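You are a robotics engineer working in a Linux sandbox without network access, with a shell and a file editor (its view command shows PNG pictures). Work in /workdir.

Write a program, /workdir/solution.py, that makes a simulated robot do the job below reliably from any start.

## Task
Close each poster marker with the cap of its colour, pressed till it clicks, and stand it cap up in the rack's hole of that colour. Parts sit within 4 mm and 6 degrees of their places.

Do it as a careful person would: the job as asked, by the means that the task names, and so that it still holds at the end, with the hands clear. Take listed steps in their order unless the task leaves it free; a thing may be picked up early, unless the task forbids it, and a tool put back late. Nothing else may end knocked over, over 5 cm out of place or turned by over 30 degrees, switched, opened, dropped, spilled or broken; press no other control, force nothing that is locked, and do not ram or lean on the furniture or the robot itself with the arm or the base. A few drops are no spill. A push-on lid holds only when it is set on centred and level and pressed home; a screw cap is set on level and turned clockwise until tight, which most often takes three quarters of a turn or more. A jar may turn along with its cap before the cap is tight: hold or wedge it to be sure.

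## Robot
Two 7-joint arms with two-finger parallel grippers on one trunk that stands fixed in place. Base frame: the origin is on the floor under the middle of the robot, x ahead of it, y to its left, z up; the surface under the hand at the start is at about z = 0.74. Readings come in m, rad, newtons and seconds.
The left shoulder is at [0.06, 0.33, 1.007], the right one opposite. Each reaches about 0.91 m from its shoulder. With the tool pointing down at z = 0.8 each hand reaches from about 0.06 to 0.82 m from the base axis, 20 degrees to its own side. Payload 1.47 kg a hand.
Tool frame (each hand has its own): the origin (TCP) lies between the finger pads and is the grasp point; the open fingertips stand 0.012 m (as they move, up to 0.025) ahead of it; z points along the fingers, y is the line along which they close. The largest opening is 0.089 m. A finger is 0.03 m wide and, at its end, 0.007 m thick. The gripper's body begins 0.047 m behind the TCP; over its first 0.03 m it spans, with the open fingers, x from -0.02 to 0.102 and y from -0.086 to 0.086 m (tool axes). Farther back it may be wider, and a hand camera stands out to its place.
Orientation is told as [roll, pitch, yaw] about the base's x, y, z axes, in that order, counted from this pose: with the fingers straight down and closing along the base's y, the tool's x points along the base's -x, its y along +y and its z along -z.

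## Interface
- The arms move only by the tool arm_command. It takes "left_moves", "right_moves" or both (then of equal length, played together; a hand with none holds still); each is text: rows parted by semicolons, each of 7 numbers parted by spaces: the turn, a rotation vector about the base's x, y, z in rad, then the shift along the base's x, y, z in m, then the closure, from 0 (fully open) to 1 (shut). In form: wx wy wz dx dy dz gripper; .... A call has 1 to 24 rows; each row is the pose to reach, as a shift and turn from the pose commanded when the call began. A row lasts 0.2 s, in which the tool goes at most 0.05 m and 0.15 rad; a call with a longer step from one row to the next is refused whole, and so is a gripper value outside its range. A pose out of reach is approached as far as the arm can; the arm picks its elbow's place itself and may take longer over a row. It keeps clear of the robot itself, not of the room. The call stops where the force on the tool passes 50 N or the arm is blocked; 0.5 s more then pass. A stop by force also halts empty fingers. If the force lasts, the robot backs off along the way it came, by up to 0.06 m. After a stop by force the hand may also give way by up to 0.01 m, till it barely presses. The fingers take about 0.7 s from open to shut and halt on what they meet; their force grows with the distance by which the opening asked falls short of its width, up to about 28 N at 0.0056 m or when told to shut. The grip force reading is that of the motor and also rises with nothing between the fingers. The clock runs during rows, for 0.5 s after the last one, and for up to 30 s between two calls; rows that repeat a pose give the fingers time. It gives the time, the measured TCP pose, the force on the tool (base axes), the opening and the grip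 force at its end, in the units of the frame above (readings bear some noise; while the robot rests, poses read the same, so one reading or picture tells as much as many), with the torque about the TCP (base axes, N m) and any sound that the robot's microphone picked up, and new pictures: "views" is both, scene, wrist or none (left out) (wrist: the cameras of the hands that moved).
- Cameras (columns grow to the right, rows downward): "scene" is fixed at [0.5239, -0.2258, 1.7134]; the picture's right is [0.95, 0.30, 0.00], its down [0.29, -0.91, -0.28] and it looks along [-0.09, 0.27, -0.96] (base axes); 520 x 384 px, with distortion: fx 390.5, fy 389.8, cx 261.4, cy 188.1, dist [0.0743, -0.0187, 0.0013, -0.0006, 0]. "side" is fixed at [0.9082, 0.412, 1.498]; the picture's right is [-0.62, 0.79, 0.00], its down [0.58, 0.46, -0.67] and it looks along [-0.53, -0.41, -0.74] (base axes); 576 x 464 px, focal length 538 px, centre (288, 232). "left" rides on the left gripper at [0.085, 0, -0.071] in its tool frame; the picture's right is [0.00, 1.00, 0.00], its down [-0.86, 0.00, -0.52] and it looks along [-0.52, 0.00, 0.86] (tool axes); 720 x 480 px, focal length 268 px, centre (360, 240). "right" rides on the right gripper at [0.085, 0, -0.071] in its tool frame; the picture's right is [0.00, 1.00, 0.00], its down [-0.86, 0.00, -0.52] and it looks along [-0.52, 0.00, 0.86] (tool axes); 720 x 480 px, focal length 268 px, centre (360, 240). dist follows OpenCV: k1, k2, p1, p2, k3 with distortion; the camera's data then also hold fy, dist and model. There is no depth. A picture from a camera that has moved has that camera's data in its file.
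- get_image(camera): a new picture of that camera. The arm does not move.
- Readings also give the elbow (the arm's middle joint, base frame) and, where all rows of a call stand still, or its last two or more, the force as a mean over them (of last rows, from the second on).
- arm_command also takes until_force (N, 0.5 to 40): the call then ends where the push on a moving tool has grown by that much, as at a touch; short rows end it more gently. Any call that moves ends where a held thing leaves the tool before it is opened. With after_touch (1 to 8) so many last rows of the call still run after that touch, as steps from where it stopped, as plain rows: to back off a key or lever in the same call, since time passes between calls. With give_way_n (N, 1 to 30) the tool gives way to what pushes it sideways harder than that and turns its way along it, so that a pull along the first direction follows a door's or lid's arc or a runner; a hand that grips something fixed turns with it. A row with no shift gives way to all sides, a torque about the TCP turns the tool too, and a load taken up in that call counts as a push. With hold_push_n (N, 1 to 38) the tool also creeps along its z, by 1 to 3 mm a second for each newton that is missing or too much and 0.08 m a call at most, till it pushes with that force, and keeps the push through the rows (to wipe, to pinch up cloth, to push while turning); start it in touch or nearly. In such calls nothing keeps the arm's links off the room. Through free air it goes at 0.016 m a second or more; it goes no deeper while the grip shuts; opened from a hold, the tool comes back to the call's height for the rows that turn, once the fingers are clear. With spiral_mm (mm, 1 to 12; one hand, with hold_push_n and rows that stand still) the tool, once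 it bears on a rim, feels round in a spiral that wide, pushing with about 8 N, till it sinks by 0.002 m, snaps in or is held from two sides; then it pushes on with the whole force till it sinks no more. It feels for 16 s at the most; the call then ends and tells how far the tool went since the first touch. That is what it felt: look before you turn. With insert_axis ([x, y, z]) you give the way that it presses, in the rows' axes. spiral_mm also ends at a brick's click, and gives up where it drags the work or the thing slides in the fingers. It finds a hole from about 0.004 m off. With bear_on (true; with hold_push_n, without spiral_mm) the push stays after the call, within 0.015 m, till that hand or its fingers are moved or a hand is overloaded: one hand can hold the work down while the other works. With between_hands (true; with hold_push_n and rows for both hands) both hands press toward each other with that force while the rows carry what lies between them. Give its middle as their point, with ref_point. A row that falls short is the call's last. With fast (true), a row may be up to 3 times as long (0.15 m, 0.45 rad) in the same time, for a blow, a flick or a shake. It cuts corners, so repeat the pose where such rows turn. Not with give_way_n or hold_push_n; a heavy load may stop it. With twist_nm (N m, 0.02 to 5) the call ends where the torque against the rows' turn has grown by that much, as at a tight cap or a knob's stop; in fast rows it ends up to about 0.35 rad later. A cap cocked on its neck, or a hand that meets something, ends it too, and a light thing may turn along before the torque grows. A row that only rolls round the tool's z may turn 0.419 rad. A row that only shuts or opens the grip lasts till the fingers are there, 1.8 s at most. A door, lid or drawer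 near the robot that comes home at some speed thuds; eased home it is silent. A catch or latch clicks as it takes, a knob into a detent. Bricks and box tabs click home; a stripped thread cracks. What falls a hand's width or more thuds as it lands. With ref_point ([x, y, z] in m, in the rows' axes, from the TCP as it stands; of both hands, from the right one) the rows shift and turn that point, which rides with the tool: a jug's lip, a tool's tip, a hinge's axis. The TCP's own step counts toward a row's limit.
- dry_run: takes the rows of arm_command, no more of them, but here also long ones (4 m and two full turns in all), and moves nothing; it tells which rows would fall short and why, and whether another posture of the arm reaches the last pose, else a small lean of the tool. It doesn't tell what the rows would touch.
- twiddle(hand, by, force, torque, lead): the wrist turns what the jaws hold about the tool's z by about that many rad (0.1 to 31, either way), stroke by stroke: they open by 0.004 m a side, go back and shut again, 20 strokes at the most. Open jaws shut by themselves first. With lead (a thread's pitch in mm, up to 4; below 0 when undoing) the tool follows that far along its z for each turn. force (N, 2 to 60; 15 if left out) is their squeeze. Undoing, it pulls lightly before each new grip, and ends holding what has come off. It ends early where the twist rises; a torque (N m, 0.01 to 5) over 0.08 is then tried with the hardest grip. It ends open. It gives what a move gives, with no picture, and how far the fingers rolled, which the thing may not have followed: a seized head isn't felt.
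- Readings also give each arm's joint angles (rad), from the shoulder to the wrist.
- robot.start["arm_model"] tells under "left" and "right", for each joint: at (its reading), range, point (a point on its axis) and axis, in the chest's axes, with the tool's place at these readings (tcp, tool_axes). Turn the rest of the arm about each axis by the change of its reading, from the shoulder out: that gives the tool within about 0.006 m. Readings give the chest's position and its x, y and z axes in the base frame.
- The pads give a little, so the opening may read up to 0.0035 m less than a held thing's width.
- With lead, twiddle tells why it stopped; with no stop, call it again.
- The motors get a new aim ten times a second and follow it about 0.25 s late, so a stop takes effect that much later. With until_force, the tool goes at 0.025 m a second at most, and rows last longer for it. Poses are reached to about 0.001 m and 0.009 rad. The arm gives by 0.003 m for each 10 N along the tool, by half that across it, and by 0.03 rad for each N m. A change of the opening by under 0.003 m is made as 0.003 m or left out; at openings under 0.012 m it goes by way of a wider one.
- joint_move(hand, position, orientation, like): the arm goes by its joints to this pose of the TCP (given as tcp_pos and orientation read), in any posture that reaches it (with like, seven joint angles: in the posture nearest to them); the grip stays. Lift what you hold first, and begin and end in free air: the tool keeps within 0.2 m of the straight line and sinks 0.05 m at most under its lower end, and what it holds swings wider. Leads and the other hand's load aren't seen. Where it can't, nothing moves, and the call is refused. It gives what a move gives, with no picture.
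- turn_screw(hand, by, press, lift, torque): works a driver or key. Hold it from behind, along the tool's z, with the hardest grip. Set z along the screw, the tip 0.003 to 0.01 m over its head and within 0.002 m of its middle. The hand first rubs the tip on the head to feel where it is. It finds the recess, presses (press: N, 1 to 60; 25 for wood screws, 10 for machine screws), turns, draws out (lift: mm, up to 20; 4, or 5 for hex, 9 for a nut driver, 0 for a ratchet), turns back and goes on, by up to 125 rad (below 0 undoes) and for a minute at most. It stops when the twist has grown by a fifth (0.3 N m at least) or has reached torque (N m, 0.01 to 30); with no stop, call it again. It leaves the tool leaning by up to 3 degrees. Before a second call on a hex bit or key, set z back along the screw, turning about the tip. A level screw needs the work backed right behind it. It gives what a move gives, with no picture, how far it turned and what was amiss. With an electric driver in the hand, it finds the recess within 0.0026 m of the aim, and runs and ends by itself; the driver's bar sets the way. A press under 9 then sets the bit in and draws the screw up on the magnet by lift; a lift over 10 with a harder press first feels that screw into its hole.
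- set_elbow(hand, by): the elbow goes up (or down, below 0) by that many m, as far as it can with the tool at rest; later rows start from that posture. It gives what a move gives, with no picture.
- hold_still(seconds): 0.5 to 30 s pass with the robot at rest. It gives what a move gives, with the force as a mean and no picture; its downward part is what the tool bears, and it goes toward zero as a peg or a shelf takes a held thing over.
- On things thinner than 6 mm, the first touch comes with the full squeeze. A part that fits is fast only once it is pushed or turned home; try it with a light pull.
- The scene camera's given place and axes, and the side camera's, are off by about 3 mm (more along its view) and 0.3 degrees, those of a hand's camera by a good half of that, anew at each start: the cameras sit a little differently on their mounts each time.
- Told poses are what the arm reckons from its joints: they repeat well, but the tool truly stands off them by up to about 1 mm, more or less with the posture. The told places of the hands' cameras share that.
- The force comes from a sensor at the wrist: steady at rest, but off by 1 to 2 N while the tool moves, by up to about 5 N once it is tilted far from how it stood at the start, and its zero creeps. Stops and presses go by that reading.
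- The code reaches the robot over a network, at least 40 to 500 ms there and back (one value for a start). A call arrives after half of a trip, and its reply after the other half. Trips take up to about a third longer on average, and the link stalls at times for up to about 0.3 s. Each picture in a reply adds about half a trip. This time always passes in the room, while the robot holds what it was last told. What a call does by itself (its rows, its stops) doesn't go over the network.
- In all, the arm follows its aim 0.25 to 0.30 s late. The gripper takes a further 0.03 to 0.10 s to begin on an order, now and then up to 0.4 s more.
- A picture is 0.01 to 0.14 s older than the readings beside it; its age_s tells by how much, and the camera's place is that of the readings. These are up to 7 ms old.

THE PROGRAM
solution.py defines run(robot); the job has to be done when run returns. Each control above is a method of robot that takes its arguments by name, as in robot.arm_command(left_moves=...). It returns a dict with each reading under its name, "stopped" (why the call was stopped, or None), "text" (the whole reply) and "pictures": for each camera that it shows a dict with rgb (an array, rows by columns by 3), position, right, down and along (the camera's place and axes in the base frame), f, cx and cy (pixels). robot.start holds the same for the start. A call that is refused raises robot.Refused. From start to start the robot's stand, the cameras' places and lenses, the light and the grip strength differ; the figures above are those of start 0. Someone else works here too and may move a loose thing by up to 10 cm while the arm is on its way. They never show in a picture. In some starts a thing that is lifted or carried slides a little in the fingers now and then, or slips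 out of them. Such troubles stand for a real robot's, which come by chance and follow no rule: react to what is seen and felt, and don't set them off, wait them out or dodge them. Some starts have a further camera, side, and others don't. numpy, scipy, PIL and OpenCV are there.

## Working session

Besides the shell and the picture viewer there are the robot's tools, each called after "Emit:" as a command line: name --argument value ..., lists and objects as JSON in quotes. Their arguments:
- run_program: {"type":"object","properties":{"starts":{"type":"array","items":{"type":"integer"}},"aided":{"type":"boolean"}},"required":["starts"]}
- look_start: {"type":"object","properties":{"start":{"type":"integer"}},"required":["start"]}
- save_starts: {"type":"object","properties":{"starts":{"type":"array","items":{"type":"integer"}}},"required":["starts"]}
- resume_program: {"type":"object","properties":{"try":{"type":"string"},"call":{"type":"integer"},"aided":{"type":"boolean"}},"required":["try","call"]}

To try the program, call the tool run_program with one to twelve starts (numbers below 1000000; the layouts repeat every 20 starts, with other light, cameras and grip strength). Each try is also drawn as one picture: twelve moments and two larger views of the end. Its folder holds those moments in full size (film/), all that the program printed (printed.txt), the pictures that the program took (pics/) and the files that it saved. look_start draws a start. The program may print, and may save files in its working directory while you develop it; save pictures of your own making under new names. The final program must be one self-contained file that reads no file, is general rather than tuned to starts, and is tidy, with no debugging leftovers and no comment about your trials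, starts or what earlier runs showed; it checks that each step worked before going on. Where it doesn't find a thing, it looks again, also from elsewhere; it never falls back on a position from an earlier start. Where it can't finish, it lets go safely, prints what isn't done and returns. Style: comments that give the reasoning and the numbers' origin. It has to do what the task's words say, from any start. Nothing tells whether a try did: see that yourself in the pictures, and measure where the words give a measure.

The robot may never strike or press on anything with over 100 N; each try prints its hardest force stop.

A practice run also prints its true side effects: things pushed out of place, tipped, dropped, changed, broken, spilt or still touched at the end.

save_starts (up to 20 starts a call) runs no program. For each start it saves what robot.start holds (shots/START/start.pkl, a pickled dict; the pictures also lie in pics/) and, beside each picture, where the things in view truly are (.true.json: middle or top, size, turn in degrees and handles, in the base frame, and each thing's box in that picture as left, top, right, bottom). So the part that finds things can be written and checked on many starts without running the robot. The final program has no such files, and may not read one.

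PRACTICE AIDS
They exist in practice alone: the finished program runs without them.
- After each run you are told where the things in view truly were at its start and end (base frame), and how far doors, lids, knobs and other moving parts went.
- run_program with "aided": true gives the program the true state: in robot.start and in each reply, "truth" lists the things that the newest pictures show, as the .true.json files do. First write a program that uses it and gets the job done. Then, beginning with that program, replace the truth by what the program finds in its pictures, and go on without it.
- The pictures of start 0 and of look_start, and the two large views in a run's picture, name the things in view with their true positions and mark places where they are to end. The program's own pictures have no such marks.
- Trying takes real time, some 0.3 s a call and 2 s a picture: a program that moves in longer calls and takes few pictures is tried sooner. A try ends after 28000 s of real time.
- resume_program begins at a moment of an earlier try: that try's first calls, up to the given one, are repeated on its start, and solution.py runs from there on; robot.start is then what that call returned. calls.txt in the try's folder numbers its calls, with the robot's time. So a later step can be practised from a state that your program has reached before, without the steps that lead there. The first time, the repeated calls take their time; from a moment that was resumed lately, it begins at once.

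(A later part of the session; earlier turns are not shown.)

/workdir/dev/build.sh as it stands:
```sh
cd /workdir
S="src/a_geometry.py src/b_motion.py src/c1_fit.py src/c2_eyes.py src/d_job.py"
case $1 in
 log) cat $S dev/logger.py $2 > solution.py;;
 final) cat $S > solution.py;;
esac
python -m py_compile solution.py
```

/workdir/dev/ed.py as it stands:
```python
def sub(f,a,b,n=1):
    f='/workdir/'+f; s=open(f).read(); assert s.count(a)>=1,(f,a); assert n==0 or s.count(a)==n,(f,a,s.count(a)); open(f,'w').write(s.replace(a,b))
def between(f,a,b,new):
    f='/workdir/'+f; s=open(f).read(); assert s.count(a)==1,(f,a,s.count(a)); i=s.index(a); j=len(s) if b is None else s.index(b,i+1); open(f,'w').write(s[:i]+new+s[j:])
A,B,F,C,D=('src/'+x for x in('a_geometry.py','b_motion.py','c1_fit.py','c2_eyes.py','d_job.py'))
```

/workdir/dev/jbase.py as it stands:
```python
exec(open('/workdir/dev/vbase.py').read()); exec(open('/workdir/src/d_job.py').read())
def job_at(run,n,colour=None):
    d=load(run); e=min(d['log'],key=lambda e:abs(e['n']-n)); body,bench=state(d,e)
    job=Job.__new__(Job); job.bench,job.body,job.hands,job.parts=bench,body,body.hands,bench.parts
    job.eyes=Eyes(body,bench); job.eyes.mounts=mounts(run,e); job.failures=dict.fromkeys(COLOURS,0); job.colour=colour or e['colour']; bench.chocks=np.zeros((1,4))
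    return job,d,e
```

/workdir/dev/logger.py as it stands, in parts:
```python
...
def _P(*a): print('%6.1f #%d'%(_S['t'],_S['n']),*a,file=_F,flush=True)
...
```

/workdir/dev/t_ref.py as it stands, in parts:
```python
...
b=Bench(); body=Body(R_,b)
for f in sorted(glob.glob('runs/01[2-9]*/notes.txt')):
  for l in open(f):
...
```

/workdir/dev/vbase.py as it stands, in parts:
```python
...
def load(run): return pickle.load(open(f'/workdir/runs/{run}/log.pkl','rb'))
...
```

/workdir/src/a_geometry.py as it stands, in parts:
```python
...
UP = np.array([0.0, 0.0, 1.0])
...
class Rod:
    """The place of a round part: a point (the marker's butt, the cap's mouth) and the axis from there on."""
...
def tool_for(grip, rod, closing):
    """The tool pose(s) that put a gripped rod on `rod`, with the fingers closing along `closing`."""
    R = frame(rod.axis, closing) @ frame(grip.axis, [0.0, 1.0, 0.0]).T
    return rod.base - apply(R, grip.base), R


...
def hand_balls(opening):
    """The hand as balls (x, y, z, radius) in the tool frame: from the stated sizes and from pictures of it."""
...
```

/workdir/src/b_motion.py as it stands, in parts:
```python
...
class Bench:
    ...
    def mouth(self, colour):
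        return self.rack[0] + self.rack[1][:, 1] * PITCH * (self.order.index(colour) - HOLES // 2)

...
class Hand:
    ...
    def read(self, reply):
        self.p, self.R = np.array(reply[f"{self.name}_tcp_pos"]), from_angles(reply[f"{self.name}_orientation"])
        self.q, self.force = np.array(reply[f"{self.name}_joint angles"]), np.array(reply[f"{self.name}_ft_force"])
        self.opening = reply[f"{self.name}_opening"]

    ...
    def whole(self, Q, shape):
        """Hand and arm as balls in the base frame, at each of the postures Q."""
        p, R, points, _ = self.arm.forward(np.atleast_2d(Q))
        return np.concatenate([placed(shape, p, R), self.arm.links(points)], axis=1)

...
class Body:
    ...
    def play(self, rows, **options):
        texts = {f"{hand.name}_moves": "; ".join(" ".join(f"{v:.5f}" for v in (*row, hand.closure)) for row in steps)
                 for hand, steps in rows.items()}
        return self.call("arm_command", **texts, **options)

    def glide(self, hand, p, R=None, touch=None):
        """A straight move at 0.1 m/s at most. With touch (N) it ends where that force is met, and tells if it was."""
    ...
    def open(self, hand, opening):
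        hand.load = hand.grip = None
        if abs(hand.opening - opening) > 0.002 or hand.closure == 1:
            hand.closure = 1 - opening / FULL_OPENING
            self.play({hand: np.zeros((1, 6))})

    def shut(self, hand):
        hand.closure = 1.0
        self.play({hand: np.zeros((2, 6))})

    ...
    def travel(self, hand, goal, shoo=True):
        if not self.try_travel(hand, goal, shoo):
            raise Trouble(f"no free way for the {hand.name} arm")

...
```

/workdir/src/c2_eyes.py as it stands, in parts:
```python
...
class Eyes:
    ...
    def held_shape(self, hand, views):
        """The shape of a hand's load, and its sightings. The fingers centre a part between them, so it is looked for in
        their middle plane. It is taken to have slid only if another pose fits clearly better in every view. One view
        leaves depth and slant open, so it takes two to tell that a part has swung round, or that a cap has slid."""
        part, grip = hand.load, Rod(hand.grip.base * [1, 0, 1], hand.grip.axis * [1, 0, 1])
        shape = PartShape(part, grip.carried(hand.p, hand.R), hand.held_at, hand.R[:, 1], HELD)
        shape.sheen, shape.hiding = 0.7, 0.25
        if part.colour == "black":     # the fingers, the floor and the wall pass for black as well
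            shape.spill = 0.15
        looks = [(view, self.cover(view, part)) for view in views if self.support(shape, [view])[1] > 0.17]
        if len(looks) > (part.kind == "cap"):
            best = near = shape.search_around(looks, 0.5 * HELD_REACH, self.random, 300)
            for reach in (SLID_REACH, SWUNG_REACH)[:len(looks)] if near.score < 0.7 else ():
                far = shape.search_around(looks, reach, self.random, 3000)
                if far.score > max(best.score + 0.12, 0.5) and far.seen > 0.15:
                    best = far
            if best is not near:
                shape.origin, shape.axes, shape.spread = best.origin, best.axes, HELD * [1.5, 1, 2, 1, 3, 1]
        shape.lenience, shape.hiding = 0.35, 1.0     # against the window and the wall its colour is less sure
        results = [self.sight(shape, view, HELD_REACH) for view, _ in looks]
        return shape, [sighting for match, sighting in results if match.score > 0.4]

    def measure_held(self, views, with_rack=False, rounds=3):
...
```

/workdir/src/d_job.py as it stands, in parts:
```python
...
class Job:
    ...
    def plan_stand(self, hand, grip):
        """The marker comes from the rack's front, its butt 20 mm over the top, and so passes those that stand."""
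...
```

```bash
cd /workdir; cat > /tmp/t.py <<'EOF'
exec(open('/workdir/dev/jbase.py').read())
import re,glob
job,d,e=job_at('020_start35',91)
L,Rr=job.hands
for f in sorted(glob.glob('runs/01[2-9]*/notes.txt')+glob.glob('runs/02*/notes.txt')):
    lines=open(f).read().split('\n')
    for k,l in enumerate(lines):
        if 'REFUSED' in l:
            qs=[np.array([float(x) for x in s.replace(',',' ').split()]) for s in re.findall(r'\[([-\d., ]+)\]',l)]
            ql,qr,like=qs
            h=L if np.abs(like-ql).sum()<np.abs(like-qr).sum() else Rr
            q0,qo=(ql,qr) if h is L else (qr,ql)
            def gaps(q):
                a=h.whole(q,hand_balls(0.034))[0]; b=h.other.whole(qo,hand_balls(0.034))[0]
                G=np.linalg.norm(a[:,None,:3]-b[None,:,:3],axis=2)-a[:,None,3]-b[None,:,3]
                i,j=np.unravel_index(G.argmin(),G.shape); return '%.0f(%d,%d)'%(G.min()*1e3,i-len(a),j-len(b))
            print(f[5:17],l.split()[1],h.name,gaps(q0),gaps(like),np.round(like,2),np.round(qo,2),'OOR' if 'OUT OF' in lines[k+1] else '')
EOF
python /tmp/t.py; sed -n '/#91 /,/#96 /p' runs/020_start35/notes.txt | cut -c1-200 | grep -v measure
```

```text
012_start2/n #18 right 361(-7,-1) 363(-85,-23) [ 0.11  0.77 -0.15  1.35  1.27  1.67 -2.05] [ 0.6   0.48 -0.8   1.59  0.36  1.23  2.87] 
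012_start2/n #108 right 396(-7,-61) 38(-7,-63) [ 0.56  0.66 -0.13  1.29 -0.17  0.81 -2.57] [ 0.35  0.56 -0.12  1.44  0.58  1.36  0.24] 
012_start2/n #370 right 266(-21,-60) 85(-10,-1) [ 1.    0.6  -0.33  1.27 -0.5   0.62 -2.21] [ 0.14  0.4  -0.19  1.52  0.08  1.23 -0.07] 
012_start3/n #270 right 276(-7,-10) 280(-85,-55) [ 0.08  0.83 -0.16  1.47  1.24  1.72 -2.24] [ 0.32  0.37 -0.19  1.96  0.09  0.81  0.08] 
012_start3/n #415 left 77(-6,-2) 18(-2,-3) [ 0.95  0.73 -0.15  1.64 -1.93  1.13 -0.66] [ 1.3   1.16 -0.08  1.2  -1.35  1.56  1.99] 
012_start4/n #75 right 292(-7,-10) 99(-85,-55) [ 0.27  0.68 -0.14  1.67  1.18  1.6  -2.34] [ 0.52  0.3  -0.18  2.07  0.08  0.78  0.29] 
012_start4/n #135 right 417(-7,-4) 149(-85,-55) [ 0.3   0.77 -0.12  1.52  1.23  1.59 -2.29] [ 0.3   0.23 -0.14  2.17  0.04  0.75  0.14] 
012_start5/n #194 left 462(-5,-2) 351(-10,-7) [ 0.95  0.46 -0.68  2.01 -1.14  0.38 -1.1 ] [ 0.19 -0.42 -0.22  2.2  -0.09  1.35 -2.09] 
012_start5/n #321 right 260(-23,-7) 154(-10,-55) [ 0.85  0.69 -0.14  1.23 -0.26  0.92 -2.26] [ 0.18 -0.41 -0.22  2.19 -0.09  1.35 -0.  ] 
013_start21/ #82 left 214(-63,-7) 181(-7,-7) [ 0.46  0.72 -0.13  0.96  0.29  1.41 -1.04] [ 0.12  0.4  -0.17  1.52  0.07  1.23 -2.15] 
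013_start21/ #84 right 183(-7,-7) -19(-55,-13) [ 0.59  0.66 -0.16  0.98 -0.12  1.08 -2.62] [ 0.39  0.72  0.01  0.95  0.19  1.41 -1.  ] 
013_start22/ #358 right 126(-7,-7) 53(-50,-7) [ 0.38  0.95 -0.13  0.79  0.56  1.57 -0.89] [ 0.64  0.81 -0.08  2.24  0.2  -1.05 -0.22] 
015_start27/ #94 right 142(-7,-18) 101(-7,-18) [ 0.48  0.84 -0.09  0.8   0.3   1.62 -1.63] [ 0.34  0.08 -0.16  1.94  0.02  1.12 -2.45] 
020_start35/ #93 left 55(-48,-22) 74(-48,-7) [ 1.11  0.5   0.43  1.94 -1.56  1.86 -0.26] [-0.01  0.46 -0.    2.2   1.1   1.29 -2.66] OOR
020_start35/ #94 left 60(-48,-7) 46(-11,-6) [ 0.65  1.17  1.48  1.88 -2.33  2.71 -0.63] [-0.01  0.46 -0.    2.2   1.1   1.29 -2.66] OOR
020_start35/ #676 left 202(-6,-1) 25(-2,-3) [ 0.93  0.52 -0.09  1.79 -0.93  1.64 -0.89] [ 1.29  0.95 -0.05  1.57 -1.39  1.47  2.14] 
 176.8 #93   hand_over right
 176.8 #93    show right
 176.8 #93     bring_together right left
 176.8 #93         route left True 4
 176.8 #93    REFUSED joint_move it found no way there; nothing moved [array([ 1.157,  0.784,  0.379,  1.861, -1.585,  1.869, -0.063]), array([-0.009,  0.461, -0.005,  2.196,  1.101,  1.293, -2.655])]
 184.6 #94    OUT OF REACH
 184.6 #94 TROUBLE the left arm fell short: out of reach
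 184.6 #94  finish yellow
 184.6 #94   hand_over right
 184.6 #94    show right
 184.6 #94     bring_together right left
 184.6 #94         route left True 4
 184.6 #94    REFUSED joint_move it found no way there; nothing moved [array([ 0.463,  1.253,  1.37 ,  1.986, -2.4  ,  2.581, -0.52 ]), array([-0.009,  0.461, -0.005,  2.196,  1.101,  1.293, -2.655])]
 189.6 #95    OUT OF REACH
 189.6 #95 TROUBLE the left arm fell short: out of reach
 189.6 #95  finish yellow
 189.6 #95   lay_down right
 189.6 #95    stand_by left
 189.6 #95         route left True 3
 196.6 #98    stand_by left
 198.4 #99         route right True 4
 216.7 #109     stand_by right
 232.6 #116         <examine> yellow closed marker err [-1.2 -0.3  0.8] [ 0.925  0.381 -0.   ] truth [112.0, 90] lcl 0.26/0.26 lcl 0.11/0.68
 232.6 #116         <find>  lcl 0.26/0.26 lcl 0.11/0.68
 232.6 #116   pick right yellow closed marker
 237.6 #117    stand_by left
 239.4 #118    stand_by left
 243.2 #121         <update> yellow closed marker err [-0.4 -0.8  0.8]  rcl 0.94/1.00
 253.8 #126       picked at 55.0 ang 90 open 0.016 q [ 0.689  0.599 -0.065  1.597  0.044  0.941  0.218]
 253.8 #126   hand_over right
 253.8 #126    show right
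 253.8 #126     bring_together right left
 253.8 #126         route right False 4
 267.6 #132       together [0.505 0.056 0.91 ] [0.195 0.476 0.857] [ 0.278  1.    -0.035  1.213  1.073  1.864 -1.859] [ 0.545 -0.007 -0.117  1.998  0.248  1.014 -2.049]
 277.9 #139   stand left
 277.9 #139    stand_by right
 290.7 #146         TOUCH True left 10.4 F [-0.2  0.3  1.1]
 295.2 #150         <check_racked> [True] lcl 0.76/0.68
 295.2 #150  finish orange
 295.2 #150   pick left orange marker
 299.3 #151         route left False 3
 307.3 #156         <update> orange marker err [-0.9 -1.3 -0.2]  lma 0.93/1.00
 317.9 #161       picked at 55.0 ang 90 open 0.0156 q [ 0.494  0.293 -0.145  2.072  0.059  0.78   0.311]
 317.9 #161   pick right orange cap
 321.2 #164         <update> orange cap err [-0.1 -0.7 -0.2]  rca 0.87/1.00
 330.4 #168       picked at 18.1 ang -15 open 0.018 q [ 0.604  0.3   -0.117  2.066 -0.328  0.726 -1.616]
 332.1 #169 DROPPING orange cap [ 0.561 -0.117  0.844]
 335.5 #171 TROUBLE the orange cap slipped out of the fingers
 335.5 #171  finish orange
 352.8 #180         <examine> orange cap err [ 0.2  0.1 -0.1] [-0. -0.  1.] truth [90.0, 0] 
 352.8 #180         <find>  
 352.8 #180   pick right orange cap
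 358.4 #183         <update> orange cap err [-0.2 -0.7 -0.1]  rca 0.86/1.00
 367.4 #187       picked at 18.1 ang -15 open 0.0173 q [ 0.606  0.4   -0.106  1.906 -0.293  0.853 -1.398]
 367.4 #187   put_cap_on left right
 367.4 #187    bring_together left right
 367.4 #187     stand_by right
 371.4 #188         route left False 4
 386.1 #195       together [ 0.534 -0.024  0.847] [ 0.138 -0.361  0.922] [ 0.255  0.801 -0.072  1.716  1.321  1.428 -2.271] [ 0.579  0.168 -0.124  2.023  0.337  0.745 -2.58 ]
 395.4 #202         TOUCH True left 6.1 F [-0.2 -0.5  1. ]
 395.4 #202   press right
 396.7 #203         F 2.7 lat 1.0 hold -0.5 0.2 pos 900.8 814.7 
 398.1 #204         F 4.4 lat 1.9 hold -0.5 0.4 pos 902.1 816.0 
 399.5 #205         F 6.6 lat 1.8 hold -0.9 0.8 pos 901.9 815.6 
 400.9 #206         F 8.1 lat 2.2 hold -1.0 1.2 pos 901.2 814.9 
 402.2 #207         F 9.9 lat 2.1 hold -1.2 1.5 pos 901.4 815.3 
 403.7 #208         F 11.4 lat 1.9 hold -1.6 1.8 pos 900.6 814.7 
 405.1 #209         F 11.9 lat 1.5 hold -1.5 2.0 pos 899.4 813.6 
 406.4 #210         F 13.6 lat 2.4 hold -1.8 2.2 pos 900.6 814.9 
 407.8 #211         F 15.1 lat 1.6 hold -1.7 2.6 pos 900.1 814.5 
 409.2 #212         F 15.9 lat 1.8 hold -2.0 3.2 pos 900.1 814.5 
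 410.5 #213         F 16.7 lat 2.1 hold -1.5 3.3 pos 899.7 814.2 
 411.9 #214         F 18.7 lat 2.4 hold -1.7 3.5 pos 900.4 815.0 
 413.2 #215         F 19.9 lat 1.8 hold -1.9 4.1 pos 899.5 814.1 
 414.6 #216         F 21.1 lat 1.5 hold -1.5 4.6 pos 898.7 813.3 
 415.9 #217         F 22.3 lat 1.6 hold -1.9 4.8 pos 899.5 814.1 
 417.3 #218     arm_command heard snap stopped None
 417.3 #218         F 23.3 lat 2.4 hold -1.3 5.7 pos 898.9 814.1 click
 418.7 #219         F 15.0 lat 2.0 hold -1.8 7.6 pos 893.7 809.1 click
 420.1 #220         F 7.9 lat 3.0 hold -1.9 7.3 pos 894.1 809.5 click
 421.4 #221         F 4.7 lat 0.9 hold -1.8 4.8 pos 897.5 813.1 click
 422.8 #222         F 2.7 lat 0.8 hold -1.6 3.5 pos 898.3 813.9 click
 427.8 #226   stand right
 427.8 #226    stand_by left
 427.8 #226         route left True 3
 432.9 #229    stand_by left
 435.6 #230         route right True 3
 448.1 #238         TOUCH True left 10.4 F [-0.1  0.   0.8]
 452.7 #242         <check_racked> [True] rcl 0.78/0.68
 452.7 #242  finish green
 452.7 #242   pick right green cap
 456.9 #243         route right False 3
 462.8 #247         <update> green cap err [ 0.5 -0.7 -0.2]  rca 0.87/1.00
 471.8 #251       picked at 17.0 ang 0 open 0.0173 q [ 0.574  0.246 -0.063  2.112  0.026  0.785 -2.384]
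 471.8 #251   pick left green marker
 478.9 #255         <update> green marker err [-1.  -1.5 -0.2]  lma 0.95/1.00
 489.3 #260       picked at 55.0 ang 90 open 0.0156 q [ 0.34   0.222 -0.166  2.176  0.047  0.742  0.141]
 489.3 #260 DROPPING green marker [0.534 0.246 0.836]
 492.5 #262 TROUBLE the green marker slipped out of the fingers
 492.5 #262  finish green
 503.2 #268         <examine> green marker err [-1.6 -1.8  0.6] [1.    0.017 0.019] truth [90.0, 90] 
 503.2 #268         <find>  
 503.2 #268   pick left green marker
 511.0 #271         <update> green marker err [-1.3 -1.2 -1. ]  lma 0.95/1.00
 521.4 #276       picked at 55.0 ang 90 open 0.0156 q [ 0.318  0.215 -0.141  2.187  0.038  0.737  0.154]
 521.4 #276   put_cap_on left right
 521.4 #276    bring_together left right
 521.4 #276     stand_by right
 524.7 #277         route left False 4
 540.6 #285       together [ 0.551 -0.131  0.848] [ 0.192 -0.344  0.919] [ 0.922  0.892 -0.031  2.096  0.37  -1.063 -0.23 ] [ 0.298  0.346 -0.152  1.728  0.461  1.248 -1.025]
 549.7 #292         TOUCH True left 6.4 F [ 0.1 -0.1  0.5]
 549.7 #292   press right
 551.0 #293         F 2.7 lat 1.1 hold -0.9 0.1 pos 966.2 880.4 
 552.4 #294         F 4.8 lat 1.1 hold -1.2 0.4 pos 966.7 881.1 
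 553.8 #295         F 6.4 lat 1.1 hold -1.1 0.6 pos 966.7 881.0 
 555.1 #296         F 7.5 lat 1.5 hold -1.4 0.9 pos 966.9 881.1 
 556.6 #297         F 9.0 lat 1.5 hold -1.1 1.2 pos 966.8 881.1 
 558.0 #298         F 10.6 lat 1.2 hold -1.5 1.6 pos 966.2 880.6 
 559.3 #299         F 11.8 lat 1.9 hold -1.3 1.9 pos 966.6 881.0 
 560.7 #300         F 13.6 lat 2.2 hold -1.5 2.6 pos 967.3 881.7 
 562.1 #301     arm_command heard snap stopped None
 562.1 #301         F 14.3 lat 2.2 hold -1.9 2.8 pos 965.7 881.1 click
 563.5 #302         F 5.5 lat 2.4 hold -2.4 3.8 pos 961.3 876.6 click
 564.8 #303         F 4.4 lat 0.5 hold -1.8 2.9 pos 964.6 879.9 click
 566.2 #304         F 2.1 lat 1.2 hold -2.3 2.1 pos 965.0 880.2 click
 571.3 #308   stand right
 571.3 #308         route right False 3
 586.1 #316         TOUCH True left 10.0 F [ 0.  -0.1  0.8]
 590.6 #320         <check_racked> [True] rcl 0.62/0.68
 590.6 #320  finish red
 590.6 #320   pick right red marker
 594.6 #321         route right False 3
 602.3 #326         <update> red marker err [-0.5 -0.4 -0.2]  rma 0.95/1.00
 612.7 #331       picked at 55.0 ang 90 open 0.0156 q [ 0.223  0.204 -0.206  2.203  0.058  0.737 -0.021]
 612.7 #331   pick left red cap
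 614.5 #332         route left False 4
 624.2 #339         <update> red cap err [-0.1 -0.9 -0.1]  lca 0.85/1.00
 633.3 #343       picked at 17.0 ang 0 open 0.018 q [ 0.754  0.407 -0.087  1.876  0.044  0.855 -0.141]
 633.3 #343 DROPPING red marker [ 0.534 -0.321  0.836]
 636.7 #345 TROUBLE the red marker slipped out of the fingers
 636.7 #345  finish red
 647.2 #351         <examine> red marker err [-0.  -1.2  0.9] [ 1.    -0.001  0.   ] truth [-90.0, 90] 
 647.2 #351           PLACE red marker (array([ 0.479, -0.321,  0.758]), array([1.   , 0.   , 0.004])) -> (array([ 0.478, -0.295,  0.758]), array([ 1.   , -0.001,  0.   ])) err [-0.  -1.2  0.9]
 647.2 #351         <find>  
 647.2 #351           PLACE red marker (array([ 0.479, -0.321,  0.758]), array([1.   , 0.   , 0.004])) -> (array([ 0.478, -0.295,  0.758]), array([ 1.   , -0.001,  0.   ])) err [-0.  -1.2  0.9]
 647.2 #351   lay_down left
 647.2 #351    stand_by right
 661.9 #358     stand_by left
 679.4 #366         <examine> red cap err [ 0.5 -0.6 -0.2] [-0.  0.  1.] truth [86.0, 0] 
 679.4 #366         <find>  
 679.4 #366   drag_clear red marker
 711.2 #378         <examine> red marker err [ 0.2 -0.4 -0.2] [ 1.    -0.002  0.   ] truth [-90.0, 90] 
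 711.2 #378         <find>  
 711.2 #378   drag_clear red marker
 732.3 #386    MOVED red poster marker [0.542, -0.294, 0.757] -> [0.544, -0.306, 0.757] -74.0 91
 742.3 #392         <examine> red marker err [-0.9 -1.5  1. ] [ 0.962  0.271 -0.023] truth [-74.0, 91] 
 742.3 #392           PLACE red marker (array([ 0.478, -0.294,  0.757]), array([ 1.   , -0.002,  0.   ])) -> (array([ 0.482, -0.325,  0.759]), array([ 0.962,  0.271, -0.023])) err [-0.9 -1.5  1. ]
 742.3 #392         <find>  
 742.3 #392           PLACE red marker (array([ 0.478, -0.294,  0.757]), array([ 1.   , -0.002,  0.   ])) -> (array([ 0.482, -0.325,  0.759]), array([ 0.962,  0.271, -0.023])) err [-0.9 -1.5  1. ]
 742.3 #392   pick right red marker
 748.6 #395         <update> red marker err [-0.8 -0.9  0.2]  rma 0.96/1.00
 758.8 #400       picked at 30.0 ang 90 open 0.016 q [ 0.243  0.136 -0.209  2.293  0.035  0.714 -0.264]
 758.8 #400   lay_down right
 771.7 #406         route right False 3
 785.8 #413         <examine> red marker err [-0.1 -0.8 -0.2] [ 0.108  0.994 -0.   ] truth [-6.0, 90] 
 785.8 #413         <find>  
 785.8 #413   pick right red marker
 792.5 #416         <update> red marker err [-0.  -1.4 -0.2]  rma 0.93/1.00
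 802.5 #421       picked at 55.0 ang 90 open 0.0156 q [ 0.478  0.522 -0.108  1.719  0.063  0.909 -1.126]
 802.5 #421   pick left red cap
 805.0 #422    stand_by right
 809.1 #425         <update> red cap err [-0.1 -0.6 -0.2]  lca 0.87/1.00
 818.1 #429       picked at 17.0 ang 0 open 0.0177 q [ 0.773  0.482 -0.045  1.758  0.026  0.902  0.192]
 818.1 #429   put_cap_on right left
 818.1 #429    bring_together right left
 818.1 #429     stand_by left
 821.4 #430         route right False 3
 832.4 #435       together [ 0.517 -0.068  0.849] [-0.02   0.32   0.947] [ 0.147  0.787 -0.147  1.737  1.185  1.581 -2.491] [ 0.667  0.279 -0.066  1.859  0.374  0.829  0.735]
 842.0 #442         TOUCH True left 6.1 F [ 0.8  0.7 -0.1]
 842.0 #442   press left
 843.4 #443         F 1.8 lat 0.5 hold 1.8 0.6 pos 813.0 726.4 
 844.8 #444         F 3.0 lat 0.7 hold 1.6 0.9 pos 812.6 726.0 
 846.1 #445         F 5.9 lat 0.6 hold 1.3 1.2 pos 812.1 725.6 
 847.5 #446         F 7.6 lat 0.7 hold 1.1 1.5 pos 812.3 725.9 
 848.8 #447         F 9.2 lat 1.3 hold 0.6 2.0 pos 813.1 726.5 
 850.2 #448         F 10.4 lat 0.8 hold 0.6 2.4 pos 811.9 725.3 
 851.5 #449     arm_command heard snap stopped None
 851.5 #449         F 9.9 lat 0.9 hold 0.3 2.6 pos 811.0 725.3 click
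 852.9 #450         F 2.9 lat 2.2 hold 0.9 2.0 pos 808.5 723.0 click
 854.3 #451         F 1.8 lat 1.8 hold 1.4 1.5 pos 809.8 724.3 click
 859.5 #455   stand left
 859.5 #455         route left False 3
 873.7 #463         TOUCH True left 10.6 F [0.3 0.5 0.6]
 878.2 #467         <check_racked> [True] lcl 0.67/0.40
 878.2 #467  finish blue
 878.2 #467   pick right blue cap
 882.3 #468         route right False 4
 888.5 #473         <update> blue cap err [ 0.2 -0.9 -0.2]  rca 0.87/1.00
 897.4 #477       picked at 17.0 ang 0 open 0.0173 q [ 0.497  0.155 -0.12   2.234  0.021  0.754 -2.522]
 897.4 #477   pick left blue marker
 898.8 #478         route left False 3
 904.6 #482         <update> blue marker err [-1.1 -1.  -0.2]  lma 0.93/1.00
 914.9 #487       picked at 55.0 ang 90 open 0.0156 q [ 0.593  0.346 -0.164  2.002  0.077  0.801  0.394]
 914.9 #487   put_cap_on left right
 914.9 #487    bring_together left right
 914.9 #487         route left False 4
 920.0 #489 TROUBLE the blue marker slipped out of the fingers
 920.0 #489  finish blue
 924.9 #492     stand_by right
 934.1 #496         <examine> blue marker err [-0.9  0.6 -0.2] [ 0.933 -0.361 -0.   ] truth [69.0, 90] 
 934.1 #496           PLACE blue marker (array([0.461, 0.113, 0.757]), array([ 0.933, -0.355,  0.064])) -> (array([0.444, 0.094, 0.757]), array([ 0.933, -0.361, -0.   ])) err [-0.9  0.6 -0.2]
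 934.1 #496         <find>  
 934.1 #496           PLACE blue marker (array([0.461, 0.113, 0.757]), array([ 0.933, -0.355,  0.064])) -> (array([0.444, 0.094, 0.757]), array([ 0.933, -0.361, -0.   ])) err [-0.9  0.6 -0.2]
 934.1 #496   lay_down right
 934.1 #496    stand_by left
 961.5 #509     stand_by left
 961.5 #509     stand_by left
 970.2 #513         <examine> blue cap err [-0.1 -0.1 -0.2] [-0.  0.  1.] truth [83.0, 0] 
 970.2 #513         <find>  
 970.2 #513   pick right blue marker
 976.0 #516         <update> blue marker err [-0.1 -0.3 -0.2]  rma 0.76/0.92
 986.5 #521       picked at 12.0 ang -90 open 0.0156 q [ 0.822  0.496 -0.012  1.759  0.014  0.887 -1.969]
 986.5 #521   lay_down right
 997.2 #527     stand_by right
1011.9 #534         <examine> blue marker err [-1.2 -0.7 -0.2] [0.998 0.066 0.   ] truth [94.0, 90] 
1011.9 #534         <find>  
1011.9 #534   pick left blue marker
1021.1 #538         <update> blue marker err [-0.9 -0.8 -0.2]  lma 0.94/1.00
1031.5 #543       picked at 55.0 ang 90 open 0.0156 q [ 0.731  0.354 -0.08   1.983  0.04   0.806  0.693]
1031.5 #543   pick right blue cap
1033.2 #544    stand_by left
1037.4 #547         <update> blue cap err [-0.2 -0.4 -0.2]  rca 0.82/1.00
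1046.3 #551       picked at 18.1 ang -15 open 0.0177 q [ 0.532  0.401 -0.087  1.967 -0.164  0.541 -2.555]
1046.3 #551   put_cap_on left right
1046.3 #551    bring_together left right
1046.3 #551     stand_by right
1049.5 #552         route left False 3
1050.5 #553 TROUBLE the blue cap slipped out of the fingers
1050.5 #553  finish blue
1074.0 #565         <examine> blue cap err [-0.5 -1.3 -0.2] [-0.983 -0.183  0.   ] truth [-73.0, 89] 
1074.0 #565           PLACE blue cap (array([ 0.542, -0.289,  0.751]), array([ 0.221, -0.13 ,  0.966])) -> (array([ 0.523, -0.297,  0.758]), array([-0.983, -0.183,  0.   ])) err [-0.5 -1.3 -0.2]
1074.0 #565         <find>  
1074.0 #565           PLACE blue cap (array([ 0.542, -0.289,  0.751]), array([ 0.221, -0.13 ,  0.966])) -> (array([ 0.523, -0.297,  0.758]), array([-0.983, -0.183,  0.   ])) err [-0.5 -1.3 -0.2]
1074.0 #565   pick right blue cap
1079.9 #568         <update> blue cap err [ 0.3 -0.3 -0.2]  rca 0.94/0.85
1090.0 #573       picked at 24.1 ang -75 open 0.018 q [ 0.199 -0.03  -0.143  2.571  0.12   0.344 -0.278]
1091.9 #574 DROPPING blue cap [ 0.516 -0.302  0.843]
1095.0 #576 TROUBLE the blue cap slipped out of the fingers
1095.0 #576  finish blue
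1095.0 #576   lay_down left
1108.7 #583     stand_by left
1127.8 #593         <examine> blue marker err [-0.8 -0.6 -0.2] [ 0.998 -0.061 -0.   ] truth [86.0, 90] 
1153.0 #605         <examine> blue cap err [-0.7 -1.1 -0.2] [-0.992 -0.127 -0.   ] truth [-78.0, 89] 
1153.0 #605           PLACE blue cap (array([ 0.548, -0.293,  0.765]), array([-0.942, -0.199, -0.271])) -> (array([ 0.544, -0.295,  0.758]), array([-0.992, -0.127, -0.   ])) err [-0.7 -1.1 -0.2]
1153.0 #605         <find>  
1153.0 #605           PLACE blue cap (array([ 0.548, -0.293,  0.765]), array([-0.942, -0.199, -0.271])) -> (array([ 0.544, -0.295,  0.758]), array([-0.992, -0.127, -0.   ])) err [-0.7 -1.1 -0.2]
1153.0 #605   drag_clear blue cap
1169.0 #610    MOVED blue poster marker cap [0.528, -0.296, 0.758] -> [0.527, -0.304, 0.758] -81.0 89
1190.5 #622         <examine> blue cap err [-0.4 -1.  -0.2] [-0.99  -0.141 -0.   ] truth [-81.0, 89] 
1190.5 #622           PLACE blue cap (array([ 0.544, -0.295,  0.758]), array([-0.992, -0.127, -0.   ])) -> (array([ 0.543, -0.303,  0.758]), array([-0.99 , -0.141, -0.   ])) err [-0.4 -1.  -0.2]
1190.5 #622         <find>  
1190.5 #622           PLACE blue cap (array([ 0.544, -0.295,  0.758]), array([-0.992, -0.127, -0.   ])) -> (array([ 0.543, -0.303,  0.758]), array([-0.99 , -0.141, -0.   ])) err [-0.4 -1.  -0.2]
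1190.5 #622   pick right blue cap
1196.2 #625         <update> blue cap err [-0.3 -0.6 -0.2]  rca 0.94/0.85
1206.2 #630       picked at 23.0 ang -90 open 0.018 q [ 0.225  0.168 -0.175  2.246  0.042  0.733 -0.117]
1206.2 #630   lay_down right
1221.5 #638     stand_by right
1243.8 #650         <examine> blue cap err [-2.2  0.5 -0.2] [ 0.22   0.975 -0.   ] truth [170.0, 89] 
1243.8 #650         <find>  
1243.8 #650   pick left blue cap
1254.4 #655         <update> blue cap err [-0.2 -1.  -0.2]  lca 0.88/0.85
1265.4 #660       picked at 23.0 ang -90 open 0.018 q [ 0.688  0.466 -0.091  1.81   0.054  0.864 -1.19 ]
1265.4 #660   pick right blue marker
1267.7 #661    stand_by left
1273.2 #664         <update> blue marker err [-1.  -0.6 -0.2]  rma 0.93/1.00
1283.7 #669       picked at 55.0 ang 90 open 0.0156 q [ 0.527  0.316 -0.108  2.039  0.042  0.789  0.456]
1283.7 #669   put_cap_on right left
1283.7 #669    bring_together right left
1283.7 #669         route right False None
1283.7 #669     stand_by left
1283.7 #669         route right False None
1283.7 #669     stand_by left
1287.6 #670         route right True 4
1297.2 #675         route left True 3
1299.4 #676    REFUSED joint_move it found no way there; nothing moved [array([ 0.201, -0.396, -0.223,  2.039, -0.082,  1.494, -1.047]), array([ 1.29 ,  0.949, -0.049,  1.569, -1.391,  1.468,  2.142])
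1313.4 #679       together [0.49  0.133 0.847] [0.267 0.283 0.921] [ 1.29   0.949 -0.049  1.569 -1.391  1.468  2.142] [ 0.705  0.527  0.178  1.773 -1.012  1.735 -0.84 ]
1322.7 #686         TOUCH True left 7.4 F [ 0.  -0.1  0.7]
1322.7 #686   press left
1324.1 #687         F 4.5 lat 0.6 hold 1.4 3.6 pos 975.0 901.3 
1325.5 #688         F 8.6 lat 0.7 hold 1.2 3.5 pos 974.8 901.3 
1326.9 #689         F 14.7 lat 1.0 hold 0.8 3.3 pos 974.3 901.1 
1328.2 #690         F 19.7 lat 0.6 hold 0.5 3.4 pos 974.3 901.2 
1329.6 #691     arm_command heard snap stopped None
1329.6 #691         F 22.2 lat 2.4 hold 0.6 3.6 pos 973.3 901.3 click
1331.0 #692         F -0.9 lat 4.6 hold 1.5 1.8 pos 974.2 902.1 click
1337.5 #696   hand_over right
1337.5 #696    show right
1337.5 #696     bring_together right left
1337.5 #696         route left True 3
1344.3 #698       together [0.491 0.132 0.847] [0.27  0.282 0.921] [ 1.29   0.949 -0.049  1.571 -1.391  1.468  2.142] [ 0.504  0.202 -0.105  1.841  0.045  1.25  -1.585]
1355.1 #705   stand left
1355.1 #705    stand_by right
1355.1 #705         route right True 3
1360.8 #707         route left False 4
1375.5 #716         TOUCH True left 9.9 F [-0.3  0.1  0.8]
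1380.0 #720         <check_racked> [True] lcl 0.71/0.68
1380.0 #720  finish purple
1380.0 #720   pick left purple cap
1384.2 #721         route left False 3
1391.7 #726         <update> purple cap err [-0.4 -1.  -0.2]  lca 0.87/1.00
1400.2 #730       picked at 18.5 ang -25 open 0.018 q [ 0.684  0.661 -0.106  1.447 -0.019  1.47  -0.199]
1400.2 #730   pick right purple marker
1411.7 #735         <update> purple marker err [ 0.9 -1.  -0.2]  rma 0.93/1.00
1422.2 #740       picked at 55.0 ang 90 open 0.0156 q [-0.106  0.222  0.236  2.18  -0.079  0.745 -2.958]
1422.2 #740   put_cap_on right left
1422.2 #740    bring_together right left
1422.2 #740     stand_by left
1426.3 #741         route right False 3
1438.9 #746       together [ 0.482 -0.069  0.852] [0.068 0.202 0.977] [ 0.105  0.782 -0.112  1.861  1.236  1.644 -2.559] [ 0.553  0.602 -0.079  1.347  0.567  1.513  0.67 ]
1447.8 #753         TOUCH True left 6.4 F [-0.1  0.2  0.7]
1447.8 #753   press left
1449.2 #754         F 3.3 lat 0.5 hold 3.2 1.5 pos 888.1 803.1 
1450.5 #755         F 5.0 lat 0.3 hold 3.0 1.6 pos 887.6 802.7 
1451.9 #756         F 6.2 lat 0.2 hold 2.7 1.7 pos 888.1 803.0 
1453.3 #757         F 9.9 lat 1.0 hold 2.4 2.4 pos 888.9 803.8 
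1454.7 #758         F 10.8 lat 1.0 hold 2.2 2.6 pos 888.3 803.4 
1456.1 #759         F 11.8 lat 0.6 hold 2.4 2.3 pos 886.9 802.0 
1457.5 #760         F 14.8 lat 0.5 hold 2.2 2.8 pos 887.8 803.0 
1458.9 #761     arm_command heard snap stopped None
1458.9 #761         F 15.0 lat 0.5 hold 2.0 2.8 pos 886.4 802.2 click
1460.2 #762         F 4.0 lat 4.0 hold 2.9 1.5 pos 884.1 800.4 click
1461.6 #763         F 1.3 lat 2.5 hold 3.1 1.1 pos 886.7 802.9 click
1467.8 #767 DROPPING purple closed marker [ 0.493 -0.059  0.884]
1469.4 #768     arm_command heard thud stopped None
1471.2 #769 TROUBLE the purple closed marker slipped out of the fingers
1471.2 #769  finish purple
1471.2 #769         route right False 3
1482.4 #774     stand_by left
1491.3 #778         <examine> purple closed marker err [ 0.2 -0.6  0.9] [ 0.717  0.697 -0.   ] truth [-46.0, 90] rcl 0.09/0.70 rcl 0.09/0.69
1491.3 #778           PLACE purple closed marker (array([ 0.47 , -0.09 ,  0.751]), array([0.081, 0.198, 0.977])) -> (array([ 0.461, -0.084,  0.758]), array([ 0.717,  0.697, -0.   ])) err [ 0.2 -0.6  0
1491.3 #778         <find>  rcl 0.09/0.70 rcl 0.09/0.69
1491.3 #778           PLACE purple closed marker (array([ 0.47 , -0.09 ,  0.751]), array([0.081, 0.198, 0.977])) -> (array([ 0.461, -0.084,  0.758]), array([ 0.717,  0.697, -0.   ])) err [ 0.2 -0.6  0
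1491.3 #778   pick left purple closed marker
1495.2 #779    stand_by right
1499.2 #782         <update> purple closed marker err [-0.4 -1.2  0.9]  lcl 0.96/0.90
1509.6 #787       picked at 45.0 ang 90 open 0.016 q [ 0.789  0.508 -0.075  1.745  0.049  0.894  1.473]
1509.6 #787   hand_over left
1509.6 #787    show left
1509.6 #787     bring_together left right
1509.6 #787         route left False 3
1518.4 #790         route right True 3
1521.6 #792       together [ 0.504 -0.115  0.914] [ 0.011 -0.756  0.655] [ 0.757  0.333  0.023  2.443  0.134 -0.564 -0.679] [ 0.216  0.248 -0.201  1.754  0.658  1.504 -0.937]
1532.3 #799   stand right
1532.3 #799         route right False 3
1544.5 #807 TROUBLE the purple closed marker isn't seen in the right hand
1544.5 #807  finish purple
1544.5 #807   show right
1544.5 #807    bring_together right left
1544.5 #807     stand_by left
1551.3 #809         route right False 3
1565.7 #815         route left True 3
1574.4 #819       together [ 0.551 -0.041  0.918] [ 0.376 -0.067  0.924] [ 0.494  0.372 -0.168  1.646  0.508  1.216  2.353] [ 0.796  0.443 -0.065  2.649  0.129 -1.159  0.185]
1574.4 #821   stand right
1574.4 #821         route right False 3
1591.2 #830         TOUCH True left 11.4 F [0.  0.1 0.7]
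1595.7 #834         <check_racked> [True] rcl 0.63/0.68
1595.7 #834  finish black
1595.7 #834   pick left black marker
1600.3 #835         route left False 3
1607.2 #839         <update> black marker err [-0.4 -0.8 -0.2]  lma 0.70/1.00
1617.3 #844       picked at 56.1 ang 75 open 0.0156 q [ 0.185  0.126  0.094  2.389 -0.225  0.384 -2.662]
1617.3 #844   pick right black cap
1618.9 #845         route right False 3
1623.6 #849         <update> black cap err [ 0.  -1.2 -0.2]  rca 0.68/1.00
1632.2 #853       picked at 17.0 ang 0 open 0.0173 q [ 0.641  0.435 -0.133  1.834  0.073  0.876  2.306]
1634.2 #854 DROPPING black cap [ 0.565 -0.052  0.844]
1637.6 #856 TROUBLE the black cap slipped out of the fingers
1637.6 #856  finish black
1641.0 #859     stand_by left
1643.6 #860     stand_by left
1651.8 #864         <examine> black cap err [-0.8 -1.7 -0.2] [-0.  0.  1.] truth [91.0, 0] 
1651.8 #864           PLACE black cap (array([ 0.555, -0.051,  0.751]), array([ 0.293, -0.03 ,  0.956])) -> (array([ 0.561, -0.052,  0.749]), array([-0.,  0.,  1.])) err [-0.8 -1.7 -0.2]
1651.8 #864         <find>  
1651.8 #864           PLACE black cap (array([ 0.555, -0.051,  0.751]), array([ 0.293, -0.03 ,  0.956])) -> (array([ 0.561, -0.052,  0.749]), array([-0.,  0.,  1.])) err [-0.8 -1.7 -0.2]
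1651.8 #864   pick right black cap
1657.2 #867         <update> black cap err [-0.6 -1.5 -0.2]  rca 0.67/1.00
1665.9 #871       picked at 17.0 ang 0 open 0.0173 q [ 0.6    0.483 -0.106  1.761  0.058  0.902 -1.363]
1665.9 #871   put_cap_on left right
1665.9 #871    bring_together left right
1665.9 #871     stand_by right
1677.4 #876       together [0.552 0.037 0.852] [-0.053 -0.283  0.958] [ 0.229  0.67  -0.103  1.766  1.159  1.278 -2.386] [ 0.595  0.316 -0.058  1.796  0.318  0.86  -1.477]
1687.9 #883         TOUCH True left 5.2 F [ 0.  -0.2  0.8]
1687.9 #883   press right
1689.2 #884         F 3.7 lat 1.3 hold -0.5 0.8 pos 816.3 738.8 
1690.6 #885         F 6.0 lat 1.1 hold -1.0 1.2 pos 818.6 741.3 
1692.0 #886         F 7.6 lat 0.9 hold -1.4 1.2 pos 818.2 740.9 
1693.4 #887         F 9.7 lat 1.4 hold -1.5 1.4 pos 816.6 739.3 
1694.8 #888         F 10.5 lat 1.0 hold -1.6 1.4 pos 815.9 738.6 
1696.2 #889         F 12.2 lat 1.2 hold -1.9 1.9 pos 817.0 740.0 
1697.6 #890         F 13.4 lat 1.4 hold -2.0 2.2 pos 817.1 740.1 
1699.0 #891         F 14.7 lat 1.0 hold -2.2 2.3 pos 816.1 739.1 
1700.4 #892         F 17.1 lat 1.4 hold -2.3 2.5 pos 817.0 740.2 
1701.8 #893         F 18.3 lat 1.4 hold -2.0 2.4 pos 817.0 739.9 
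1703.2 #894         F 19.7 lat 1.6 hold -2.3 3.0 pos 817.0 739.8 
1704.5 #895         F 19.8 lat 1.4 hold -2.0 2.6 pos 813.7 736.6 
1705.9 #896         F 21.9 lat 1.1 hold -2.4 3.0 pos 815.5 738.5 
1707.2 #897         F 23.1 lat 0.6 hold -2.2 3.2 pos 815.1 738.0 
1708.6 #898         F 25.7 lat 1.4 hold -2.5 3.5 pos 815.7 738.7 
1710.0 #899         F 26.6 lat 1.8 hold -2.4 3.5 pos 815.4 738.5 
1711.3 #900     arm_command heard snap stopped None
1711.3 #900         F 26.5 lat 1.8 hold -2.2 3.8 pos 812.8 736.7 click
1712.7 #901         F 17.0 lat 3.6 hold -1.9 3.2 pos 809.8 733.8 click
1714.1 #902         F 9.7 lat 4.8 hold -1.5 2.9 pos 810.1 734.3 click
1715.5 #903         F 6.4 lat 2.4 hold -2.0 2.2 pos 815.4 739.4 click
1716.9 #904         F 4.4 lat 1.8 hold -1.7 1.8 pos 817.2 741.2 click
1718.3 #905         F 4.0 lat 1.2 hold -1.5 1.7 pos 816.1 740.2 click
1719.6 #906         F 2.2 lat 1.4 hold -1.6 0.9 pos 814.4 738.5 click
1725.0 #910   stand right
1725.0 #910         route right False 4
1739.2 #918         TOUCH True left 9.9 F [0.  0.1 0.9]
1743.7 #922         <check_racked> [True] rcl 0.67/0.59
1743.7 #922  check_all
1743.7 #922   stand_by right
1753.7 #928         <check_racked> [True, True, True, True, True, True, True] lcl 0.70/0.68 lcl 0.69/0.68 lcl 0.65/0.68 lcl 0.73/0.67 lcl 0.65/0.68 lcl 0.69/0.67 lcl 0.67/0.68
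1753.7 #928  stand_by left
1757.9 #929  stand_by right
1759.6 #930 END cpu 146 {'red': 1, 'orange': 1, 'yellow': 3, 'green': 1, 'blue': 3, 'purple': 2, 'black': 1}
```

```bash
cd /workdir; cat > /tmp/e.py <<'EOF'
exec(open('/workdir/dev/ed.py').read())
sub(C,'''        return shape, [sighting for match, sighting in results if match.score > 0.4]
''','''        least = 0.4 if len(views) > 1 else 0.48     # true matches score 0.6 or more; a lone view has none to check it
        return shape, [sighting for match, sighting in results if match.score > least]
''')
EOF
python /tmp/e.py
cat > dev/x_rare.py <<'EOF'

# ======== development only: practise the rarely used paths
_done=set(); _weak=set(); _rg=np.random.default_rng()
def _drop(job,hand):
    b=job.body; _P('DROPPING',hand.load,hand.p); hand.closure=0.7; b.play({hand:np.zeros((2,6))}); b.shut(hand)
_pr=Job.press; _st=Job.stand
def _pr2(s,pusher,unloaded):
    if s.colour not in _weak and len(_weak)%2==0:
        _weak.add(s.colour); _P('SKIPPING PRESS'); pusher.other.load.fast=s.body.clicked; return
    _weak.add(s.colour); return _pr(s,pusher,unloaded)
def _st2(s,hand):
    if s.colour not in _done:
        _done.add(s.colour); k=len(_done)%3
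        if k:
            plan=s.plan_stand(hand,hand.grip); s.body.travel(hand,plan.posture)
            if k==2:
                s.body.glide(hand,*tool_for(hand.grip,Rod(s.bench.mouth(s.colour)+0.008*UP+_rg.normal(0,0.004,3)*[1,1,0],UP),plan.R[:,1]))
            _drop(s,hand)
    return _st(s,hand)
Job.press=_pr2; Job.stand=_st2
EOF
sh dev/build.sh log dev/x_rare.py
```

```text
(no output)
```

Emit:
run_program --starts '[37,38]' --aided true

```text
start 37: the program ran to its end; ended at 1225 s after 768 calls; force stops 0; side effects: none; picture: runs/021_start37/film.png
truly, at the start (base frame, m): red poster marker middle [0.644, -0.219, 0.757], turned 90.0 degrees; orange poster marker middle [0.644, 0.256, 0.757], turned 90.0 degrees; yellow poster marker middle [0.644, -0.119, 0.757], turned 90.0 degrees; green poster marker middle [0.644, 0.348, 0.757], turned 90.0 degrees; blue poster marker middle [0.644, 0.21, 0.757], turned 90.0 degrees; purple poster marker middle [0.626, -0.169, 0.757], turned 90.0 degrees; black poster marker middle [0.626, 0.302, 0.757], turned 90.0 degrees; red poster marker cap middle [0.59, 0.086, 0.766], turned 90.0 degrees; orange poster marker cap middle [0.645, -0.022, 0.766], turned 90.0 degrees; yellow poster marker cap middle [0.645, 0.122, 0.766], turned 90.0 degrees; green poster marker cap middle [0.59, 0.014, 0.766], turned 90.0 degrees; blue poster marker cap middle [0.59, -0.058, 0.766], turned 90.0 degrees; purple poster marker cap middle [0.59, 0.158, 0.766], turned 90.0 degrees; black poster marker cap middle [0.645, 0.05, 0.766], turned 90.0 degrees
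truly, at the end (base frame, m): red poster marker middle [0.784, 0.164, 0.825], turned 39.0 degrees; orange poster marker middle [0.784, 0.126, 0.825], turned -12.0 degrees; yellow poster marker middle [0.784, 0.088, 0.825], turned 115.0 degrees; green poster marker middle [0.784, 0.05, 0.825], turned -8.0 degrees; blue poster marker middle [0.784, 0.012, 0.825], turned 16.0 degrees; purple poster marker middle [0.784, -0.026, 0.825], turned 11.0 degrees; black poster marker middle [0.784, -0.064, 0.825], turned -178.0 degrees; red poster marker cap middle [0.784, 0.164, 0.882], turned -30.0 degrees; orange poster marker cap middle [0.784, 0.126, 0.882], turned 60.0 degrees; yellow poster marker cap middle [0.784, 0.088, 0.882], turned -172.0 degrees; green poster marker cap middle [0.784, 0.05, 0.882], turned -75.0 degrees; blue poster marker cap middle [0.784, 0.012, 0.882], turned -179.0 degrees; purple poster marker cap middle [0.784, -0.026, 0.882], turned 111.0 degrees; black poster marker cap middle [0.784, -0.064, 0.882], turned -113.0 degrees
Setback: the blue closed marker slipped out of the fingers.
Setback: the purple closed marker slipped out of the fingers.
Setback: the black closed marker slipped out of the fingers.
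Setback: no free way for the left arm.
Setback: no free way for the left arm.
Setback: the red closed marker slipped out of the fingers.
All markers are closed and stand in the rack.

start 38: the program ran to its end; ended at 1023 s after 691 calls; force stops 0; side effects: none; picture: runs/021_start38/film.png
truly, at the start (base frame, m): red poster marker middle [0.544, -0.219, 0.757], turned 90.0 degrees; orange poster marker middle [0.544, 0.256, 0.757], turned 90.0 degrees; yellow poster marker middle [0.544, -0.119, 0.757], turned 90.0 degrees; green poster marker middle [0.544, 0.348, 0.757], turned 90.0 degrees; blue poster marker middle [0.544, 0.21, 0.757], turned 90.0 degrees; purple poster marker middle [0.526, -0.169, 0.757], turned 90.0 degrees; black poster marker middle [0.526, 0.302, 0.757], turned 90.0 degrees; red poster marker cap middle [0.49, 0.086, 0.766], turned 90.0 degrees; orange poster marker cap middle [0.545, -0.022, 0.766], turned 90.0 degrees; yellow poster marker cap middle [0.545, 0.122, 0.766], turned 90.0 degrees; green poster marker cap middle [0.49, 0.014, 0.766], turned 90.0 degrees; blue poster marker cap middle [0.49, -0.058, 0.766], turned 90.0 degrees; purple poster marker cap middle [0.49, 0.158, 0.766], turned 90.0 degrees; black poster marker cap middle [0.545, 0.05, 0.766], turned 90.0 degrees; marker rack middle [0.678, 0.05, 0.772], turned -90.0 degrees; marker work board middle [0.59, 0.05, 0.746], turned -90.0 degrees
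truly, at the end (base frame, m): red poster marker middle [0.684, 0.165, 0.825], turned 134.0 degrees; orange poster marker middle [0.684, 0.127, 0.825], turned -2.0 degrees; yellow poster marker middle [0.684, 0.089, 0.825], turned -8.0 degrees; green poster marker middle [0.684, 0.05, 0.825], turned 163.0 degrees; blue poster marker middle [0.685, 0.012, 0.825], turned 167.0 degrees; purple poster marker middle [0.684, -0.025, 0.825], turned 172.0 degrees; black poster marker middle [0.683, -0.063, 0.825], turned -139.0 degrees; red poster marker cap middle [0.684, 0.165, 0.882], turned 44.0 degrees; orange poster marker cap middle [0.684, 0.127, 0.882], turned 115.0 degrees; yellow poster marker cap middle [0.684, 0.089, 0.882], turned -104.0 degrees; green poster marker cap middle [0.684, 0.05, 0.882], turned 108.0 degrees; blue poster marker cap middle [0.685, 0.012, 0.882], turned -140.0 degrees; purple poster marker cap middle [0.684, -0.025, 0.882], turned -133.0 degrees; black poster marker cap middle [0.683, -0.063, 0.882], turned 138.0 degrees
Setback: the blue closed marker slipped out of the fingers.
Setback: the black closed marker slipped out of the fingers.
Setback: the red closed marker slipped out of the fingers.
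All markers are closed and stand in the rack.
```

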